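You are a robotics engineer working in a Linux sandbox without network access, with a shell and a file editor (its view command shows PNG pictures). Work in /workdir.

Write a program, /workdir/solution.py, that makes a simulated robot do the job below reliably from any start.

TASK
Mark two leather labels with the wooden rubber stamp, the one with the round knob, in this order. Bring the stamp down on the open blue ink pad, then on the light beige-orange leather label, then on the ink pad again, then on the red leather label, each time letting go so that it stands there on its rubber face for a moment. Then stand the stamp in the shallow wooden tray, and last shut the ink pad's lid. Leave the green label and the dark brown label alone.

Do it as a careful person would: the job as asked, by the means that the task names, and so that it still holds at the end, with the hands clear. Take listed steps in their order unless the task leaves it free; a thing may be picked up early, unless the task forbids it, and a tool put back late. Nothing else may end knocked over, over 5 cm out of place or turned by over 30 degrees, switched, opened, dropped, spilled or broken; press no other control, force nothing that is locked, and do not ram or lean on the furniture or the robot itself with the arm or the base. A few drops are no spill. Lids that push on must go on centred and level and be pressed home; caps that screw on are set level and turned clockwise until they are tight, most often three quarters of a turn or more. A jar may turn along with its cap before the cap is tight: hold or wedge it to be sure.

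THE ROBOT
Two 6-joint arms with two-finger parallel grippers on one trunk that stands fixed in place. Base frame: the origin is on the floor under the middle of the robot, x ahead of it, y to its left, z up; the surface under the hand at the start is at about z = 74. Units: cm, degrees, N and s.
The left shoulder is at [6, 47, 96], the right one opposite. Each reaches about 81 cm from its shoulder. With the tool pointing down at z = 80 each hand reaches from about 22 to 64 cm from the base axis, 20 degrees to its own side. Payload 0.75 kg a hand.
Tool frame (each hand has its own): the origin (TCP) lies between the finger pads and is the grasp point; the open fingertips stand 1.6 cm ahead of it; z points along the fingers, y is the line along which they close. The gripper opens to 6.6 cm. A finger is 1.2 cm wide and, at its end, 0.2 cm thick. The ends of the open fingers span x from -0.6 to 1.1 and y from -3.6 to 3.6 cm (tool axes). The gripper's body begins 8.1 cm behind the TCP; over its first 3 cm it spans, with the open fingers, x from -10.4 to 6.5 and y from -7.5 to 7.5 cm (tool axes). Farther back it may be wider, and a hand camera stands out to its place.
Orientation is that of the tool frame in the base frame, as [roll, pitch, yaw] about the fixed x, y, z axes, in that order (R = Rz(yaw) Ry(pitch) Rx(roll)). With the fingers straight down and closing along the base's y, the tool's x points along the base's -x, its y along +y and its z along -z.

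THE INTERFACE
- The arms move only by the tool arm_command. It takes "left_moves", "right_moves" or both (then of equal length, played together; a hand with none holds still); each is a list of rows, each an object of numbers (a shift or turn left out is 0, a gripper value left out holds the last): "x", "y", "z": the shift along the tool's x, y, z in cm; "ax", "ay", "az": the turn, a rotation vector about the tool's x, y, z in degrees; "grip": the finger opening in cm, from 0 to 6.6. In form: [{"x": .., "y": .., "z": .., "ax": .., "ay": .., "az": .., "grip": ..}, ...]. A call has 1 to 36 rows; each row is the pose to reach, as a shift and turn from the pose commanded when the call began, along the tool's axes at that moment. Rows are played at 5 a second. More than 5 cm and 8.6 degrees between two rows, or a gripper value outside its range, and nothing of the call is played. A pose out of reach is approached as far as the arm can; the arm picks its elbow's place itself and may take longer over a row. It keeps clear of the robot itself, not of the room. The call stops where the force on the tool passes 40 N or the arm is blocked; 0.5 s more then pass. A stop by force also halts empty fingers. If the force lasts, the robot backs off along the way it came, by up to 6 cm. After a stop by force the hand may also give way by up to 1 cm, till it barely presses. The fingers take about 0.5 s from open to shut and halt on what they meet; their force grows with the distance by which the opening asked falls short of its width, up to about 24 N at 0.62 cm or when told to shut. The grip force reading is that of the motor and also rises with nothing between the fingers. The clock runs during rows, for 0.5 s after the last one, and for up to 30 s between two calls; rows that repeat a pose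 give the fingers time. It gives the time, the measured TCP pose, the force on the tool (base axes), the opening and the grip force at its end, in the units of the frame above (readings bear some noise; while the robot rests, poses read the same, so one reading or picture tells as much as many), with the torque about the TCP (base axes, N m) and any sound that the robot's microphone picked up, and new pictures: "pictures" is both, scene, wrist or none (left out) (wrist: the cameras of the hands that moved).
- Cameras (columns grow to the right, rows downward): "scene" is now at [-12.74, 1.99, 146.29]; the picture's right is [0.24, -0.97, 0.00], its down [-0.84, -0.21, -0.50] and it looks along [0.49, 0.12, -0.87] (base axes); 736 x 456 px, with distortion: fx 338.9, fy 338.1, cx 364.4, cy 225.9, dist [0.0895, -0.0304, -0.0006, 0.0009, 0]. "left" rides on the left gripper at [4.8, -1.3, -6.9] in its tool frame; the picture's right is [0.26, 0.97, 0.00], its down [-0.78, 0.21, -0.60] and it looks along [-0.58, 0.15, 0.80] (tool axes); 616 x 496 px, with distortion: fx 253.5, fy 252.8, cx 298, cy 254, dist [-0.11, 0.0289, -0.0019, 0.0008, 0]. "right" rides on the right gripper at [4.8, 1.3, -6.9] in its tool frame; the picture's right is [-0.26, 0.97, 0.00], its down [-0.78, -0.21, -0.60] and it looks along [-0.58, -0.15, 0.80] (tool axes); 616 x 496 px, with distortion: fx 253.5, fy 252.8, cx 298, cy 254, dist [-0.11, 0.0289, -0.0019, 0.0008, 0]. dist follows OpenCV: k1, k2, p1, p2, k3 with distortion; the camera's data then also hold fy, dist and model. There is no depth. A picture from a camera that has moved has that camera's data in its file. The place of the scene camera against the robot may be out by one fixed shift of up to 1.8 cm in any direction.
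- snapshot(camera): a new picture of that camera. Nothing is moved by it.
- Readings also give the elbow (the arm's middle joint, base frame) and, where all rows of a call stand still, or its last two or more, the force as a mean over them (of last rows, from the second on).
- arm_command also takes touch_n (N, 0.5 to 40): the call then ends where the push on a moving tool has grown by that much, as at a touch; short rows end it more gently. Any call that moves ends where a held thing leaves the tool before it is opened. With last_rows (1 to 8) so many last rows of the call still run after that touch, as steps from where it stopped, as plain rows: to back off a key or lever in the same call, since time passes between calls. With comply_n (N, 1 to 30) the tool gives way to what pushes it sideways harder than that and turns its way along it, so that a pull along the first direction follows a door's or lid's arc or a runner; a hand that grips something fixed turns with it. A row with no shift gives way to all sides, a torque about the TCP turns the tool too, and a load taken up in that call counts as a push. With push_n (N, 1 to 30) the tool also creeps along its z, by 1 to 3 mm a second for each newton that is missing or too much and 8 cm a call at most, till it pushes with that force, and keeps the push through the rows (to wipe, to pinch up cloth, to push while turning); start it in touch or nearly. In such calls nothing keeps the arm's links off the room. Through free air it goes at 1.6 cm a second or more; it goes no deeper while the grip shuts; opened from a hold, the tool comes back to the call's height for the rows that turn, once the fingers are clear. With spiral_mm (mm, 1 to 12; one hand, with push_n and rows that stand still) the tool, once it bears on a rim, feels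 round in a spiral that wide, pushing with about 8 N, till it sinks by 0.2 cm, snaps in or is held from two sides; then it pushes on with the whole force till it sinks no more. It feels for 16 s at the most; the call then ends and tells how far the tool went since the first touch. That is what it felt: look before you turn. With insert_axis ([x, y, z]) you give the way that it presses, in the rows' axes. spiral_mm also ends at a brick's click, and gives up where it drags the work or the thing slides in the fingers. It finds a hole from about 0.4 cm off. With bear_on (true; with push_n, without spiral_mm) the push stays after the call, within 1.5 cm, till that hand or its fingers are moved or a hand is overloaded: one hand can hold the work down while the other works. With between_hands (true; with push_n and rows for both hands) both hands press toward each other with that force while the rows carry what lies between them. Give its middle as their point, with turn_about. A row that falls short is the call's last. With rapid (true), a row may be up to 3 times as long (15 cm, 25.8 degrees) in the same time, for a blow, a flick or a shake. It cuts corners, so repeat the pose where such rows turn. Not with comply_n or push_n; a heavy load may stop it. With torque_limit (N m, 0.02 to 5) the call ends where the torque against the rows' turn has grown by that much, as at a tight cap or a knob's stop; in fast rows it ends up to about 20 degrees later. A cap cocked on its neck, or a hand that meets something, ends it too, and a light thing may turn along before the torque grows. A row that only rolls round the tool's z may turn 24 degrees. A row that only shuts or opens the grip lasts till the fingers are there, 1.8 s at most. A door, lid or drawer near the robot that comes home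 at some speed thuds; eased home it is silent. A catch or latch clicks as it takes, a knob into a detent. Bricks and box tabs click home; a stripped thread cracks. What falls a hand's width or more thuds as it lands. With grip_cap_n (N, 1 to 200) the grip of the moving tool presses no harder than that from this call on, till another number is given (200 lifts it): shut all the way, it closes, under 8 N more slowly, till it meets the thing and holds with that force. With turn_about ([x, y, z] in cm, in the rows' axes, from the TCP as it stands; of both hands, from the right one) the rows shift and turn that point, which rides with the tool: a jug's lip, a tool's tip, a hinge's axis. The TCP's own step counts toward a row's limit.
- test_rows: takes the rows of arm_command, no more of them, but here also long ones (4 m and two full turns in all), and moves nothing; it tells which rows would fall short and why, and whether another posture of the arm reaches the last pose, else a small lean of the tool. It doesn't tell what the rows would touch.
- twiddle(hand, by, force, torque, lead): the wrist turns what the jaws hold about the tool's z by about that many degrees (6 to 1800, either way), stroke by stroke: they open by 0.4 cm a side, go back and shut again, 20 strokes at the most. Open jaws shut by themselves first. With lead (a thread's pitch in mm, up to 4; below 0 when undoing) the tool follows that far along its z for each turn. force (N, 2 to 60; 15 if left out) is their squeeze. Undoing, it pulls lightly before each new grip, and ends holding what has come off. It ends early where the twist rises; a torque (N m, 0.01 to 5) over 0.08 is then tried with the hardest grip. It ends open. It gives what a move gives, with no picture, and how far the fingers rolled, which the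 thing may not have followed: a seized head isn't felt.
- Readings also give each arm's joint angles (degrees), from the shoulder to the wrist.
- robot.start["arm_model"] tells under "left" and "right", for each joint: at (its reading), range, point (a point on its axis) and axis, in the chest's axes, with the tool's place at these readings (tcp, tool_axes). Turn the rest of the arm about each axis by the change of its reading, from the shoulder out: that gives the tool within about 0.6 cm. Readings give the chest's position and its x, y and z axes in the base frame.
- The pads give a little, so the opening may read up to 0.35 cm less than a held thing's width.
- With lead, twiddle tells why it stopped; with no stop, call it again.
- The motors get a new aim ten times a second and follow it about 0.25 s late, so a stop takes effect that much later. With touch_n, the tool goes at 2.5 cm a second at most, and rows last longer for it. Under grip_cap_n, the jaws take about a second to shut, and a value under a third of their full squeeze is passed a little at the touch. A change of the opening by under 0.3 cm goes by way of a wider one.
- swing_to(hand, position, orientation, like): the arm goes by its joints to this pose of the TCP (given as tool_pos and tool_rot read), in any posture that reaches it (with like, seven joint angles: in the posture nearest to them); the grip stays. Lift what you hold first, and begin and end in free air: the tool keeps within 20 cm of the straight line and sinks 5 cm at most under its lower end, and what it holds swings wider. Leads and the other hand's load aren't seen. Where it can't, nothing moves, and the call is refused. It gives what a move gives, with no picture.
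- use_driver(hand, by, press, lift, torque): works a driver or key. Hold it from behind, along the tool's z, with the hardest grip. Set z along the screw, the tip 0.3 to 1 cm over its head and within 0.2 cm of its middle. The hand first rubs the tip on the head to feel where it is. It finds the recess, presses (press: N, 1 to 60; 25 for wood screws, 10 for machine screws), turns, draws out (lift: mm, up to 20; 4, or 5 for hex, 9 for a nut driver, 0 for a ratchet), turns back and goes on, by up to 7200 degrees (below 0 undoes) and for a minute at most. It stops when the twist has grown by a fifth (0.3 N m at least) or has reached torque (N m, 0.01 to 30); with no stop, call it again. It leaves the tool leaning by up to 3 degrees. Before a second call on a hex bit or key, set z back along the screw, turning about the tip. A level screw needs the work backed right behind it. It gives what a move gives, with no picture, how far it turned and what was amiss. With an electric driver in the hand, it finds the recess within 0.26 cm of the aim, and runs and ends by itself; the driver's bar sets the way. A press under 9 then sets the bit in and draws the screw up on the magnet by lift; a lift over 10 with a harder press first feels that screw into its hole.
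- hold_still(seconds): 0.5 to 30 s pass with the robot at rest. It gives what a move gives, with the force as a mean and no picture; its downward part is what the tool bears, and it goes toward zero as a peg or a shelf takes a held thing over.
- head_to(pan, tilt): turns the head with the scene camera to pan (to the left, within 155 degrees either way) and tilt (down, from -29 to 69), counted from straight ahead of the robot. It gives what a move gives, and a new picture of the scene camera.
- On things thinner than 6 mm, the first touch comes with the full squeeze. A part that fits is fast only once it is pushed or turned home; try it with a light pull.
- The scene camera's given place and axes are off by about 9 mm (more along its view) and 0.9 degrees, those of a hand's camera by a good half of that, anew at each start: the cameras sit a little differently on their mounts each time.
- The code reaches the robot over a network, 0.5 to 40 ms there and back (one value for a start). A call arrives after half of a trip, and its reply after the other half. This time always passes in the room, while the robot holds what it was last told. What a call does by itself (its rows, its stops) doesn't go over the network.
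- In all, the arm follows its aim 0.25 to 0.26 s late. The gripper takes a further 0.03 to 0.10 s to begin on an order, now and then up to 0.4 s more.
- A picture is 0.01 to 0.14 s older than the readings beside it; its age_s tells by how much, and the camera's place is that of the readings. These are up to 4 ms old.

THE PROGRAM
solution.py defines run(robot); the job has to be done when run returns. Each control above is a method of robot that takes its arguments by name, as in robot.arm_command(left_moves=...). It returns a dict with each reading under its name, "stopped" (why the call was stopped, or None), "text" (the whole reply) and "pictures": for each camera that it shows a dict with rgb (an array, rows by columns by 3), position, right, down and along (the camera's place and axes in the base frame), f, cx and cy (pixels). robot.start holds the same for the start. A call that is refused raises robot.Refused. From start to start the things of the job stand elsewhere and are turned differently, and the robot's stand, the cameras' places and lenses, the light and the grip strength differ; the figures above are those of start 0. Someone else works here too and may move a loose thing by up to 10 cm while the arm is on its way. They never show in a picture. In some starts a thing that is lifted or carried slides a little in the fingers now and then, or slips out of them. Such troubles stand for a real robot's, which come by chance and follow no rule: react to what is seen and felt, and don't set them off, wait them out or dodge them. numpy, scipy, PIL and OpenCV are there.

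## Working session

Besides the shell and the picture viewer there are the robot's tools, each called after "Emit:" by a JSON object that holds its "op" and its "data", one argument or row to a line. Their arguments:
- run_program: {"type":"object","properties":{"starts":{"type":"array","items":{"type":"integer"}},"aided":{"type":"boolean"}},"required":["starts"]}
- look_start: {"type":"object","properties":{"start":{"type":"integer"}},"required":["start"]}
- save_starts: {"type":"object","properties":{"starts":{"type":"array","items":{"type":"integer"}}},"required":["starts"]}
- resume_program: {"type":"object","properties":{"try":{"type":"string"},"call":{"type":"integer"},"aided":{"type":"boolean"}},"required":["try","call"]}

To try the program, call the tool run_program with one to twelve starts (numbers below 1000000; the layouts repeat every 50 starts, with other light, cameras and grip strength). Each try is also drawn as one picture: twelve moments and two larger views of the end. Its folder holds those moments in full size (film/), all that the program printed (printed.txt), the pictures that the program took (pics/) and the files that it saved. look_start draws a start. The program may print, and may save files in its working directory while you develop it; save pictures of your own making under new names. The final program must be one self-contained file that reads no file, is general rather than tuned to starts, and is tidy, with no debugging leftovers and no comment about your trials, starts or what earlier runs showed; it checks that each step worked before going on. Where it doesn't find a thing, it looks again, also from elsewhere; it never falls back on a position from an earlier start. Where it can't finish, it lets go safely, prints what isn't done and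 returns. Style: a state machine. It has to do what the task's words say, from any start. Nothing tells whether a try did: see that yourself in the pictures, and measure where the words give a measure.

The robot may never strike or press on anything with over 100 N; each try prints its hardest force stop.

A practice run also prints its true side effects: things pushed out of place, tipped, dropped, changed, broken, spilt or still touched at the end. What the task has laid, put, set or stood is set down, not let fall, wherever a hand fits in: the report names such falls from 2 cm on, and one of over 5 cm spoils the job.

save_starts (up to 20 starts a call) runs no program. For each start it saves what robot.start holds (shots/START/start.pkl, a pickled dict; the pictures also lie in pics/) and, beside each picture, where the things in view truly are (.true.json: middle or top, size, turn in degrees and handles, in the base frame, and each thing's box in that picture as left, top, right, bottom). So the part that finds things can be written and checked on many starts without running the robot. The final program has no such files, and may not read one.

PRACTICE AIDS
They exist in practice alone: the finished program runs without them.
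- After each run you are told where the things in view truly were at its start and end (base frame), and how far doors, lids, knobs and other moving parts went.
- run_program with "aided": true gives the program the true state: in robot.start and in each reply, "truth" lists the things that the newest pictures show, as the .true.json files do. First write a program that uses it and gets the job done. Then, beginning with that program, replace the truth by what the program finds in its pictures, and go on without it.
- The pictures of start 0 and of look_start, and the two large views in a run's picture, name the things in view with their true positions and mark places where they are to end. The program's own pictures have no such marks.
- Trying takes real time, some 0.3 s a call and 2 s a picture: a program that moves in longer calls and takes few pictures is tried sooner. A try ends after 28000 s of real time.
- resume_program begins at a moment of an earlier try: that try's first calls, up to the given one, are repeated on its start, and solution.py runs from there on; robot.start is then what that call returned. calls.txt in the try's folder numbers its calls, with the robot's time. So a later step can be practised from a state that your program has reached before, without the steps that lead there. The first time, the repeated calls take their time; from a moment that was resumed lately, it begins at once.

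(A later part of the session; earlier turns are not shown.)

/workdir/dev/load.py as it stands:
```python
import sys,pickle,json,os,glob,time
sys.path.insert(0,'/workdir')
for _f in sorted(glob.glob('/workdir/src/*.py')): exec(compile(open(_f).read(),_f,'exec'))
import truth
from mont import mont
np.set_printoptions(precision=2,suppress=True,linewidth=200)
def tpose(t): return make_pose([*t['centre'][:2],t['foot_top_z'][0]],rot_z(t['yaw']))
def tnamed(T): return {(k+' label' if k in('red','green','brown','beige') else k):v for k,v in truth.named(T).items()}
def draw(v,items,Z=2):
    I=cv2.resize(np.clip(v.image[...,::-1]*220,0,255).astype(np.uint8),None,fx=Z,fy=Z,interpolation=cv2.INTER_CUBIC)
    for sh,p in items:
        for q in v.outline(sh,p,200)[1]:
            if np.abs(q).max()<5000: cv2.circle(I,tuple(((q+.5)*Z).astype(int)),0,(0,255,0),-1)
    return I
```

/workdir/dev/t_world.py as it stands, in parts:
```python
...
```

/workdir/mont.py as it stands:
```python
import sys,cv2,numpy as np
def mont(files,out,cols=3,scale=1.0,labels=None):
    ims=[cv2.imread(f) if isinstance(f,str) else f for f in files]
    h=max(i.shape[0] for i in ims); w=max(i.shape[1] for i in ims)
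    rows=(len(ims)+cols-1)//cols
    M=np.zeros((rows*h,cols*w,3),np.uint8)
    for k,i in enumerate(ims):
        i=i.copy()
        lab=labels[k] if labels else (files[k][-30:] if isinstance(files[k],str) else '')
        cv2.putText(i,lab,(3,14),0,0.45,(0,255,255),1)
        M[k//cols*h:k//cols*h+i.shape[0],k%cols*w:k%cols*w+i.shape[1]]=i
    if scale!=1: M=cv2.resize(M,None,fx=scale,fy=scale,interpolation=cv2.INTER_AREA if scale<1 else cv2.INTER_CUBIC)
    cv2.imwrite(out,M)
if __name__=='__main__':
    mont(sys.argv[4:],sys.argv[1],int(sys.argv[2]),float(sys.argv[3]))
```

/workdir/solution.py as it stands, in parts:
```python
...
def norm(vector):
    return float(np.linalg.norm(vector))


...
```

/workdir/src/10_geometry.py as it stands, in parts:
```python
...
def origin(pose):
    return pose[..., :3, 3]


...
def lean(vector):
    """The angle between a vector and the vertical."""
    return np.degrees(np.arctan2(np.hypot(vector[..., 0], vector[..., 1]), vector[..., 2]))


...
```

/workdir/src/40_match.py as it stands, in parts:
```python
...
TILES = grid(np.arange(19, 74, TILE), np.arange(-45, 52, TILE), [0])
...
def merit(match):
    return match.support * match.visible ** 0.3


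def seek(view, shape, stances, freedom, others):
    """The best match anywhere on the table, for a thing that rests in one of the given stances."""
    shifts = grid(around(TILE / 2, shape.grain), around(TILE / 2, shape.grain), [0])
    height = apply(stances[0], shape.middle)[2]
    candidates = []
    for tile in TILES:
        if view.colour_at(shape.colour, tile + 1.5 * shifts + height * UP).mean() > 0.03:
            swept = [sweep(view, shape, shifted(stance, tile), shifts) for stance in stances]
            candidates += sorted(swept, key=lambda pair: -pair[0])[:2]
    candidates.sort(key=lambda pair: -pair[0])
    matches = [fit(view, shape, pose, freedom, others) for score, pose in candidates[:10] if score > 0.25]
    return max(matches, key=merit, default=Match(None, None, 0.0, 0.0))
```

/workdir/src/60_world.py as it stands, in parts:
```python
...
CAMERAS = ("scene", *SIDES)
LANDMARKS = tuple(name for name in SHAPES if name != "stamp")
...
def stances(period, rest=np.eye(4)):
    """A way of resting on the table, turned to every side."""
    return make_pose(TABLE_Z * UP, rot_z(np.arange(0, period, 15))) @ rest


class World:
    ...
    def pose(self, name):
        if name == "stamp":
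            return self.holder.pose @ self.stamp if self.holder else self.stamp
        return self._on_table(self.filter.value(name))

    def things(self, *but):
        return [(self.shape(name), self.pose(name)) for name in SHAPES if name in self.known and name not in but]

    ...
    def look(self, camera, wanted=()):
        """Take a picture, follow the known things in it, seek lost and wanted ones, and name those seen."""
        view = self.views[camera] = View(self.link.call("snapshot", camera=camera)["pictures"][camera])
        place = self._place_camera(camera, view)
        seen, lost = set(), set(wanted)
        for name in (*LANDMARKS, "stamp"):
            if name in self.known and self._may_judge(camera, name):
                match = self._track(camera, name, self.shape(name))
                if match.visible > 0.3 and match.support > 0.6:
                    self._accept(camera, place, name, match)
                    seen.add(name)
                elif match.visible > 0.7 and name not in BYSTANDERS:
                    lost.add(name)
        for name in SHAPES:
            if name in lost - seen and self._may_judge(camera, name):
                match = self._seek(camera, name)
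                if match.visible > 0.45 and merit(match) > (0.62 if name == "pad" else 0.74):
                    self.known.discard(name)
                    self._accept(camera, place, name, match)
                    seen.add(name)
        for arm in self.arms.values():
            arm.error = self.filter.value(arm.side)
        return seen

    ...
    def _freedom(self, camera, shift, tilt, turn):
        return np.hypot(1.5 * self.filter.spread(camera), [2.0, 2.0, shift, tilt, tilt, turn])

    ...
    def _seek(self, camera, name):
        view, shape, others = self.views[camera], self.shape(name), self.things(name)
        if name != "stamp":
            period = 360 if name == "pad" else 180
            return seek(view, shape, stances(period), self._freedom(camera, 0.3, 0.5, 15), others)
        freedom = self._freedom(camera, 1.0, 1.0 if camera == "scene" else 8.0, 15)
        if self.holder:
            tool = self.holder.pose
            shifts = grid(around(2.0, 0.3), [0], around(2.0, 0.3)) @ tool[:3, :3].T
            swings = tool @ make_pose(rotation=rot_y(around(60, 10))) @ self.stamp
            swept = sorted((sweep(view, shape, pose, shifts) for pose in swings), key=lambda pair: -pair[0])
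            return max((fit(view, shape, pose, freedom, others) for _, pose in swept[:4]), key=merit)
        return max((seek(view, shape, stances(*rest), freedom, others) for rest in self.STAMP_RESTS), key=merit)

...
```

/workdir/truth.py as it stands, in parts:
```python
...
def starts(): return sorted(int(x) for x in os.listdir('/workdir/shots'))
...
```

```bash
        world = self.world
        measured = world.measure_lid(self.arm.side)
        if measured and world.lid_angle > 0:
            return State.SHUT_LID
        self._park(*self.arms.values())
        print("The job is done.")
        return State.DONE

    def recover(self):
        """Get the working hand free and find out what became of the stamp."""
        world, arm = self.world, self.arm
        self.link.call("hold_still", seconds=1.0)
        if world.holder and arm.opening > 1.0:
            arm.glide(shifted(arm.pose, 2 * UP))
            return State.SURVEY
        if world.holder:
            world.hand_stamp_to(None)
        arm.grip(AJAR)
        arm.glide(backed_off(arm.pose))
        self._sees("stamp")
        if self.step < len(STEPS) and "label" in STEPS[self.step] and not self._stamp_on("pad"):
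            self.step -= 1
        return State.SURVEY

    def give_up(self):
        """Let go safely, and tell what is left to do."""
        print("Not done:", ", ".join([f"stamp on the {name}" for name in STEPS[self.step:]] + ["lid shut"]))
        return State.DONE

    # What the states share

    def _travel(self, arm, tool):
        arm.follow(Planner(self.world, arm).route(arm.solve(tool)))

    def _park(self, *arms):
        for arm in arms:
            rest = make_pose([33, 46 * arm.outward, 98], tool_rotation(-50 * arm.outward, 0))
            if distance(arm.pose, rest) > 4:
                self._travel(arm, rest)

    def _clear_the_way(self, opening):
        self._park(*(arm for arm in self.arms.values() if arm is not self.arm))
        if abs(self.arm.opening - opening) > 0.3:
            self.arm.grip(opening)

    def _viewpoints(self):
        """Bring one camera after another into place, and name it."""
        yield "scene"
        free = [arm for arm in self.arms.values() if arm is not self.world.holder]
        self._park(*free)
        yield "scene"
        for place, heading in (([42, 24, 100], 0), ([48, 8, 100], -40), ([34, 12, 100], -90)):
            for arm in free:
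                self._travel(arm, make_pose(np.multiply(place, [1, arm.outward, 1]),
                                            tool_rotation(heading * arm.outward, 5)))
                yield arm.side
                self._park(arm)

    def _best_arm(self, plan):
        plans = {arm: plan(Planner(self.world, arm)) for arm in self.arms.values()}
        arm = min(plans, key=lambda arm: plans[arm][1] + 0.5 * (arm is not self.arm))
        return arm, plans[arm][0]

    def _sees(self, name):
        """Look for a thing with the working hand; if it isn't seen, its place is forgotten."""
        if name not in self.world.look(self.arm.side, {name}):
            self.world.known.discard(name)
        return name in self.world.known

    def _check_hold(self, *wanted):
        """See how the stamp sits in the fingers, and name the things seen."""
        if self.arm.opening < 1.0:
            raise Setback("the stamp has left the fingers")
        return self.world.look(self.arm.side, {"stamp", *wanted})

    def _choose_seat(self):
        self.seat = Planner(self.world, self.arm).placement(STEPS[self.step])
        if self.seat is None:
            raise Setback(f"the {STEPS[self.step]} is out of reach")
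        return self._seated_tool()

    def _seated_tool(self):
        return self.world.pose(STEPS[self.step]) @ self.seat @ inv(self.world.stamp)

    def _stamp_on(self, name, strictness=1.0):
        if "stamp" not in self.world.known:
            return False
        stamp, station = inv(self.world.pose(name)) @ self.world.pose("stamp"), STATIONS[name]
        offset = origin(stamp) - station.seat
        return norm(offset[:2]) < station.near - 0.9 * (1 - strictness) and abs(offset[2]) < 0.7 and lean(stamp[:3, 2]) < 8

    def _let_go(self, arm):
        self.world.hand_stamp_to(None)
        arm.grip(AJAR)
        arm.glide(backed_off(arm.pose))


def has_moved(before, after):
    return distance(before, after) > 1.5 or angle_between(before, after) > 12


def run(robot):
    Job(robot).run()
E
python - <<'E'
p='src/00_head.py'; s=open(p).read()
s=s.replace("from collections import namedtuple\n","import itertools\nfrom collections import namedtuple\nfrom copy import copy\n"); open(p,'w').write(s)
p='src/20_shapes.py'; s=open(p).read()
s=s.replace('''[TABLE_Z, 83.6]))
''','''[TABLE_Z, 83.6]))
CLUTTER = Shape("white", grid([0, 100], [-100, 100], [0, TABLE_Z + 1.0]))
'''); open(p,'w').write(s)
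p='src/60_world.py'; s=open(p).read()
s=s.replace("self.mount_errors, self.last_places, self.views = {}, {}, {}","self.mount_errors, self.mounts, self.last_places, self.views = {}, {}, {}, {}")
s=s.replace("        mount = shifted(","        mount = self.mounts[camera] = shifted("); open(p,'w').write(s)
E
cat > dev/t_world.py <<'E'
exec(open('/workdir/dev/load.py').read())
class Fake:
    Refused=KeyError
    def __init__(s,d): s.start=d
    def snapshot(s,camera): return {'pictures':{camera:s.start['pictures'][camera]}}
def make(s):
    j=Job(Fake(truth.start(s))); w=j.world; seen=[]
    for c in CAMERAS: seen.append(''.join(n[:2] for n in sorted(w.look(c,set(SHAPES)-w.known))))
    return j,seen
if __name__=='__main__':
  for s in map(int,sys.argv[1:]) if sys.argv[1:] else truth.starts():
    t0=time.time(); j,seen=make(s); w=j.world; N=tnamed(truth.things(s)); line=f'{s:2d} {seen}'.ljust(52)
    for k in SHAPES:
        if k in w.known and k in N:
            df=difference(w.pose(k),tpose(N[k])); line+=f' {k[:2]} {norm(df[:3]):.1f},{wrap(df[5],180):2.0f}'
        else: line+=f' {k[:2]} {"?" if k in w.known else "-"}     '
    print(line,*[w.mount_errors.get(h) for h in SIDES],f'{time.time()-t0:.1f}s',flush=True)
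    mont([draw(w.views[c],w.things(),1) for c in CAMERAS],f'view/w{s}.png',3,1,CAMERAS)
E
python dev/t_world.py
```

```text
 0 ['bebrgrparesttr', 'bebrgrparesttr', 'grparesttr'] pa 0.5, 1 tr 0.3,-0 st 0.4, 1 re 0.5, 0 gr 0.4, 0 br 0.4, 0 be 0.4, 0 [-0.05  0.14  0.61] [ 0.09 -0.26 -0.11] 4.8s
 1 ['bebrgrparesttr', 'bebrpatr', 'begrparest']      pa 0.5,-1 tr 0.6,-0 st 0.5,-1 re 0.4,-1 gr 0.6,-1 br 0.7,-1 be 0.6,-0 [-0.31 -0.19  0.26] [-0.15  0.33 -0.04] 3.3s
 2 ['bebrgrparesttr', 'bebrpatr', 'beparest']        pa 0.4,-1 tr 0.6,-1 st 0.4,-2 re 0.2,-1 gr 0.5,-1 br 0.8,-0 be 0.5,-1 [-0.15  0.61  0.32] [-0.48 -0.15  1.14] 3.7s
 3 ['bebrgrparesttr', 'bebrgrparesttr', 'grparest']  pa 0.3,-1 tr 0.4,-1 st 0.6,-0 re 0.3,-1 gr 0.4,-1 br 0.3,-1 be 0.2,-0 [-0.13  0.23  0.09] [-0.25  0.51  0.52] 3.8s
 4 ['bebrgrparesttr', 'bebrparetr', 'begrparesttr']  pa 0.3,-1 tr 0.3,-0 st 0.2,-1 re 0.2,-0 gr 0.3,-0 br 0.4,-0 be 0.3,-0 [ 0.06 -0.35 -0.6 ] [ 0.29 -0.06 -1.2 ] 4.1s
 5 ['bebrgrparesttr', 'bebrtr', 'bebrgrparest']      pa 1.3, 1 tr 38.6,86 st 1.3, 1 re 0.8, 1 gr 1.3, 1 br 2.0, 1 be 1.9, 1 [-0.48 -0.03  0.84] [-0.05 -0.12 -0.15] 3.9s
 6 ['bebrgrpasttr', 'bebrpatr', 'begrparesttr']      pa 0.4, 0 tr 0.1, 0 st 0.5,-0 re 1.0, 0 gr 0.3, 1 br 0.3, 1 be 0.3, 1 [-0.01  0.56  0.12] [0.01 0.12 0.49] 5.0s
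 7 ['bebrgrparesttr', 'bebrpatr', 'begrparest']      pa 0.3, 1 tr 0.2, 0 st 1.0,-0 re 0.4, 0 gr 0.3, 0 br 0.1, 1 be 0.1, 0 [-0.79  0.19  0.79] [ 0.32  0.41 -0.6 ] 3.4s
 8 ['bebrgrparesttr', 'bebrpatr', '']                pa 1.0, 1 tr 0.6, 1 st 2.4, 1 re 1.4, 1 gr 0.9, 2 br 0.5, 1 be 0.7, 1 [0.12 0.19 0.61] [-0.18  0.12  0.11] 3.2s
 9 ['bebrgrparesttr', 'bebrgrparesttr', 'bebrgrparesttr'] pa 0.6, 0 tr 0.6, 0 st 1.0, 1 re 0.8, 0 gr 0.6, 0 br 0.4, 0 be 0.5, 1 [ 0.25 -0.07 -0.82] [-0.07 -0.05 -0.18] 5.0s
10 ['bebrparesttr', 'bebrtr', 'bebrparest']          pa 0.4, 0 tr 0.4, 1 st 0.5,-0 re 0.4, 0 gr -      br 0.4, 1 be 0.5,-0 [-0.15  0.07  0.15] [0.01 0.04 1.13] 3.8s
11 ['bebrgrparesttr', 'bebrparetr', 'parest']        pa 0.3,-0 tr 0.2,-0 st 0.4,-2 re 0.5, 0 gr 0.2,-1 br 0.2,-0 be 0.2, 0 [-0.15 -0.03 -0.67] [-0.01  0.4  -0.37] 3.6s
12 ['bebrgrparesttr', 'bebrtr', 'beparest']          pa 0.3,-0 tr 0.4,-0 st 0.2, 0 re 0.3,-1 gr 0.2,-1 br 0.5,-0 be 0.5, 0 [-0.06  0.27 -0.04] [ 0.47  0.31 -0.3 ] 3.4s
13 ['bebrgrparesttr', 'bebrparetr', 'begrparest']    pa 0.3,-1 tr 0.2,-1 st 0.4,-0 re 0.4,-1 gr 0.4,-1 br 0.1,-0 be 0.1,-1 [-0.01  0.99  0.33] [0.06 0.27 0.04] 4.8s
14 ['bebrgrparesttr', 'bebrparetr', '']              pa 0.3,-1 tr 0.2,-1 st 0.7,-1 re 0.6,-1 gr ?      br 0.4,-1 be 0.1,-1 [-0.34 -0.2   0.22] [ 0.13  0.35 -0.33] 5.2s
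15 ['bebrgrparesttr', 'bebrgrparetr', 'begrparest']  pa 0.6, 1 tr 0.5,-0 st 0.5, 1 re 0.5,-0 gr 0.6,-0 br 0.6,-1 be 0.6,-0 [-0.24 -0.61 -0.13] [-0.2  -0.69 -0.07] 4.6s
16 ['bebrgrparesttr', 'bebrpatr', 'bebrgrpasttr']    pa 0.5, 1 tr 0.3, 1 st 1.5, 0 re 1.1, 0 gr 0.6, 1 br 0.2, 0 be 0.4, 0 [ 0.51  0.29 -0.41] [ 0.47  0.29 -0.93] 5.1s
17 ['bebrgrparesttr', 'bebrparetr', 'begrparesttr']  pa 0.5,-1 tr 0.5,-1 st 0.8,-0 re 0.4,-1 gr 0.5,-0 br 0.8,-0 be 0.8, 0 [-0.55  0.11  0.16] [ 0.   -0.15  0.12] 4.7s
18 ['bebrgrparesttr', 'bebrpasttr', 'grparest']      pa 0.2, 0 tr 0.2, 0 st 0.4,-0 re 0.4,-0 gr 0.2,-0 br 0.2,-0 be 0.2,-0 [ 0.17  0.37 -0.01] [-0.23  0.03  0.66] 5.0s
19 ['bebrgrparesttr', 'bebrpa', 'grparesttr']        pa 0.2,-0 tr 0.3,-0 st 0.3, 0 re 0.2,-0 gr 0.3,-1 br 0.5,-1 be 0.4,-1 [ 0.6  -0.15 -0.29] [ 0.1   0.16 -0.28] 3.1s
20 ['bebrgrparesttr', 'bebrgrpasttr', 'grparest']    pa 0.3, 0 tr 0.2, 0 st 0.6, 1 re 0.3, 1 gr 0.2, 0 br 0.1, 0 be 0.1, 0 [ 0.22 -0.26 -0.09] [-0.5  -0.09  0.73] 5.2s
21 ['bebrgrparesttr', 'bebr', 'beparest']            pa 0.4,-1 tr ?      st 0.3,-1 re 0.6,-1 gr 0.3,-1 br 0.7,-0 be 0.6,-0 [ 0.73 -0.08 -0.33] [ 0.22  0.09 -0.5 ] 3.8s
22 ['bebrgrparesttr', 'brgrpatr', 'grparest']        pa 0.6, 0 tr 0.5, 0 st 0.6,-0 re 0.6,-0 gr 0.6, 0 br 0.6, 0 be 0.7, 1 [ 0.76  0.59 -1.  ] [-0.18 -0.1   0.22] 3.0s
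23 ['bebrgrparesttr', 'bebrgrpatr', 'begrparesttr']  pa 0.0,-0 tr 0.1,-0 st 0.2,-1 re 0.2, 0 gr 0.1,-0 br 0.2,-0 be 0.1,-0 [0.16 0.12 0.75] [-0.65  0.46  0.01] 4.3s
24 ['bebrgrparesttr', 'bebr', 'bebrgrparest']        pa 0.5, 1 tr ?      st 1.3, 0 re 0.5,-0 gr 0.5,-0 br 0.3, 0 be 0.3, 1 [ 0.76 -0.03 -0.74] [-0.06  0.36  0.31] 4.1s
25 ['bebrgrparesttr', 'bebrtr', 'grparest']          pa 0.6, 0 tr 0.6,-0 st 0.7,-0 re 0.5,-0 gr 0.6,-0 br 0.7,-0 be 0.6,-0 [-0.   -0.62 -0.42] [-0.52 -0.5   0.45] 4.9s
26 ['bebrgrparesttr', 'bebrtr', 'grparest']          pa 0.5, 0 tr 0.4, 0 st 0.4,-0 re 0.5, 0 gr 0.4, 0 br 0.5, 0 be 0.4, 0 [-0.71  0.28  0.73] [-0.1  -0.12  0.24] 4.4s
27 ['bebrgrparesttr', 'bebrgrpasttr', 'bebrgrparesttr'] pa 0.9, 0 tr 1.0, 0 st 1.0,-1 re 0.9,-0 gr 0.9,-0 br 1.3,-1 be 1.1,-1 [ 0.81 -0.12 -0.49] [ 0.07 -0.44 -0.38] 3.2s
28 ['bebrgrparesttr', 'bebrparetr', 'begrparesttr']  pa 0.2, 1 tr 0.2, 1 st 0.3, 0 re 0.4, 1 gr 0.1, 1 br 0.5, 1 be 0.5, 1 [0.18 0.41 0.2 ] [0.63 0.07 0.03] 4.9s
29 ['bebrgrparesttr', 'bebrgrparetr', 'begrparesttr'] pa 0.2, 0 tr 0.1, 0 st 0.2,-0 re 0.2, 1 gr 0.1, 0 br 0.1, 0 be 0.1, 1 [ 0.34  0.41 -0.21] [0.07 0.45 1.08] 4.3s
30 ['bebrgrpasttr', 'bebrtr', 'begrparest']          pa 0.7, 1 tr 0.6, 0 st 0.9, 1 re 1.2,-0 gr 0.6, 1 br 0.8, 0 be 0.7, 1 [-0.07 -0.19 -0.04] [-0.34 -0.04  0.31] 3.5s
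31 ['bebrgrparesttr', 'bebrparetr', 'beparest']      pa 0.2, 0 tr 0.4, 1 st 0.1, 1 re 0.2, 0 gr 0.1, 0 br 0.4, 0 be 0.3, 0 [-0.22 -0.41 -0.15] [-0.77 -0.03  0.63] 4.7s
32 ['bebrgrparesttr', 'bebrgrparesttr', 'begrparest'] pa 0.7, 0 tr 0.6,-0 st 0.7,-0 re 0.7, 0 gr 0.6, 0 br 0.7,-1 be 0.6,-0 [ 0.15 -0.18 -0.03] [-0.35 -0.21  1.35] 4.2s
33 ['bebrgrparesttr', 'bebrparesttr', 'parest']      pa 0.4, 0 tr 0.3,-0 st 0.4,-1 re 0.4,-1 gr 0.3,-2 br 0.4,-0 be 0.5,-1 [-0.21 -0.11 -0.17] [0.16 0.7  0.05] 3.4s
34 ['brgrparesttr', 'bebrgrpasttr', 'brgrparesttr']  pa 0.2, 0 tr 0.3,-0 st 0.1,-0 re 0.3,-0 gr 0.2,-0 br 0.5,-0 be 0.3, 0 [-0.2   0.25 -0.03] [-0.09  0.02 -0.24] 3.8s
35 ['bebrgrparesttr', 'bebrtr', 'begrparesttr']      pa 0.7,-1 tr 0.7, 0 st 0.7,-1 re 0.6,-0 gr 0.7,-0 br 0.8, 0 be 0.8,-1 [0.14 0.26 0.48] [ 0.36  0.15 -1.55] 3.9s
36 ['bebrgrparesttr', 'bebr', 'bebrparest']          pa 0.8, 0 tr 0.8,-0 st 0.7, 0 re 0.8,-1 gr ?      br 1.0,-1 be 0.9,-1 [0.01 0.09 0.13] [ 0.69  0.46 -0.23] 3.3s
37 ['bebrparesttr', 'bebrparesttr', 'beparest']      pa 0.3, 0 tr 0.2, 0 st 0.4, 1 re 0.4, 1 gr -      br 0.4, 0 be 0.3, 0 [-0.65  0.14  0.61] [-0.09 -0.36  0.34] 3.9s
```

```bash
cd /workdir && python mont.py view/a.png 1 0.85 view/w5.png view/w21.png view/w25.png
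```

```text
(no output)
```

View /workdir/view/a.png

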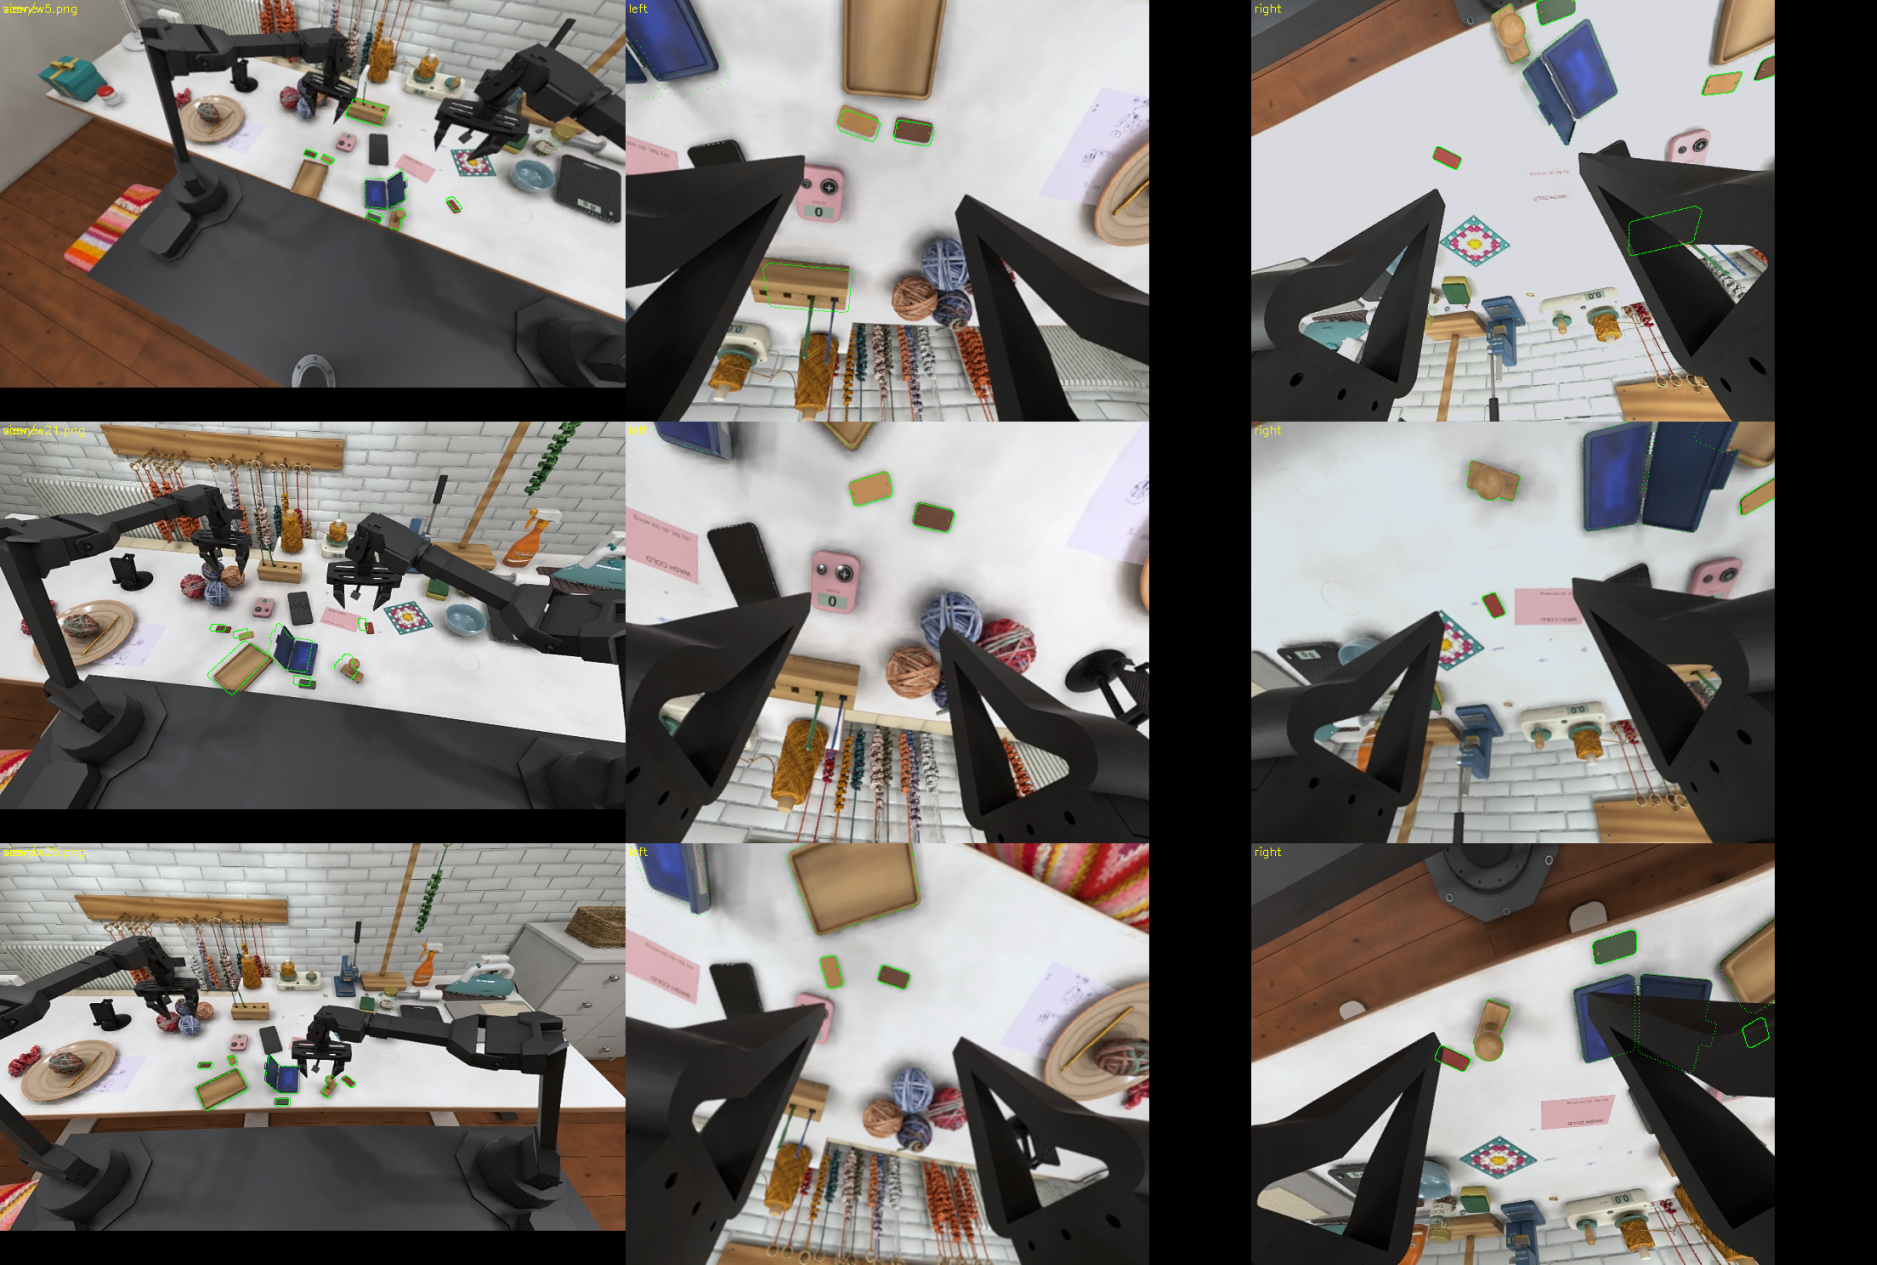

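```bash
cd /workdir && python - <<'E'
p='src/40_match.py'; s=open(p).read()
s=s.replace('''def seek(view, shape, stances, freedom, others):
    """The best match anywhere on the table, for a thing that rests in one of the given stances."""''','''def seek(view, shape, tiles, stances, freedom, others):
    """The best match on some tiles of the table, for a thing that rests in one of the stances."""''').replace("for tile in TILES:","for tile in tiles:")
open(p,'w').write(s)
p='src/60_world.py'; s=open(p).read()
s=s.replace('''        for name in (*LANDMARKS, "stamp"):
            if name in self.known and self''','''        for name in (*LANDMARKS, *LANDMARKS, "stamp"):  # twice, as each sighting steadies the camera
            if name in self.known - seen and self''')
s=s.replace('''        if name != "stamp":
            period''','''        tiles = TILES
        if name in self.known:
            tiles = TILES[norm((TILES - origin(self.pose(name)))[:, :2], axis=1) < 16]
        if name != "stamp":
            period''').replace("seek(view, shape, stances(","seek(view, shape, tiles, stances(")
open(p,'w').write(s)
E
cat > dev/t_false.py <<'E'
__name__='x'; exec(open('/workdir/dev/t_world.py').read())
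for s in truth.starts()[int(sys.argv[1])::2]:
    j,seen=make(s); w=j.world; line=f'{s}'
    for c in CAMERAS:
        for k in ('pad','tray','stamp','red label','beige label'):
            p=origin(w.pose(k)); tiles=TILES[norm((TILES-p)[:,:2],axis=1)>10]
            for ri,r in enumerate(w.STAMP_RESTS if k=='stamp' else [(360 if k=='pad' else 180,)]):
                fr=w._freedom(c,1,1 if c=='scene' else 8,15) if k=='stamp' else w._freedom(c,.3,.5,15)
                m=seek(w.views[c],SHAPES[k],tiles,stances(*r),fr,w.things(k))
                if m.visible>.45 and merit(m)>.6 and norm(origin(m.pose)-p)>8: line+=f' | {c} {k[:3]}{ri} v{m.visible:.2f} s{m.support:.2f} m{merit(m):.2f} {origin(m.pose).round()} {lean(m.pose[:3,2]):.0f}'
    print(line,flush=True)
E
export OMP_NUM_THREADS=1 OPENBLAS_NUM_THREADS=1; (python dev/t_false.py 0 > /tmp/f0 &  python dev/t_false.py 1 > /tmp/f1; wait); cat /tmp/f0 /tmp/f1 | tr '|' '\n' | grep ' m' | sort -k2,2 -k5,5r | awk '{c[$2]++; if(c[$2]<=5) print} END{for(k in c) print k,c[k]}'
```

```text
 scene bei0 v0.54 s0.99 m0.82 [34. -8. 74.] 0 
 scene bei0 v0.48 s1.00 m0.80 [35. -7. 74.] 0 
 left bei0 v0.48 s0.98 m0.79 [42. 26. 74.] 0 
 scene bei0 v1.00 s0.79 m0.79 [35. -9. 77.] 0 
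 scene bei0 v0.54 s0.94 m0.78 [38. 19. 74.] 0 
 scene red0 v0.98 s0.73 m0.72 [64. 54. 74.] 0 
 scene red0 v0.98 s0.70 m0.70 [59. 47. 74.] 0 
 scene red0 v1.00 s0.69 m0.69 [57. 55. 73.] 1 
 scene red0 v1.00 s0.69 m0.69 [64. 50. 74.] 1 
 scene red0 v1.00 s0.68 m0.68 [64. 52. 74.] 0 
 left sta0 v0.62 s0.85 m0.74 [41. 26. 75.] 10
 left sta0 v0.46 s0.91 m0.72 [34. 25. 74.] 7 
 scene sta0 v0.60 s0.84 m0.72 [71. 13. 74.] 2 
 left sta0 v0.66 s0.79 m0.70 [39.  9. 74.] 2 
 left sta0 v0.47 s0.85 m0.68 [39. 25. 74.] 2 
 right sta1 v0.58 s0.82 m0.69 [79. 40. 76.] 91
 scene sta1 v0.55 s0.74 m0.62 [71. 15. 76.] 90 
 scene sta1 v0.49 s0.74 m0.60 [77. 27. 76.] 90 
 scene sta2 v0.69 s0.94 m0.84 [70.  8. 78.] 107 
 right sta2 v0.49 s0.93 m0.76 [75.  8. 77.] 95
 scene sta2 v0.78 s0.80 m0.75 [65.  8. 77.] 108 
 left sta2 v0.46 s0.94 m0.74 [36. 27. 76.] 119 
 left sta2 v1.00 s0.73 m0.73 [69. 27. 78.] 113
 right tra0 v0.99 s0.90 m0.90 [30. 19. 73.] 1 
 scene tra0 v0.82 s0.95 m0.90 [30. 19. 72.] 0 
 scene tra0 v0.79 s0.94 m0.88 [28. 22. 74.] 0 
 left tra0 v0.51 s0.98 m0.80 [28. 22. 75.] 1 
 left tra0 v0.95 s0.81 m0.80 [68. 26. 75.] 7
sta1 3
sta2 51
bei0 25
tra0 45
sta0 18
red0 16
```

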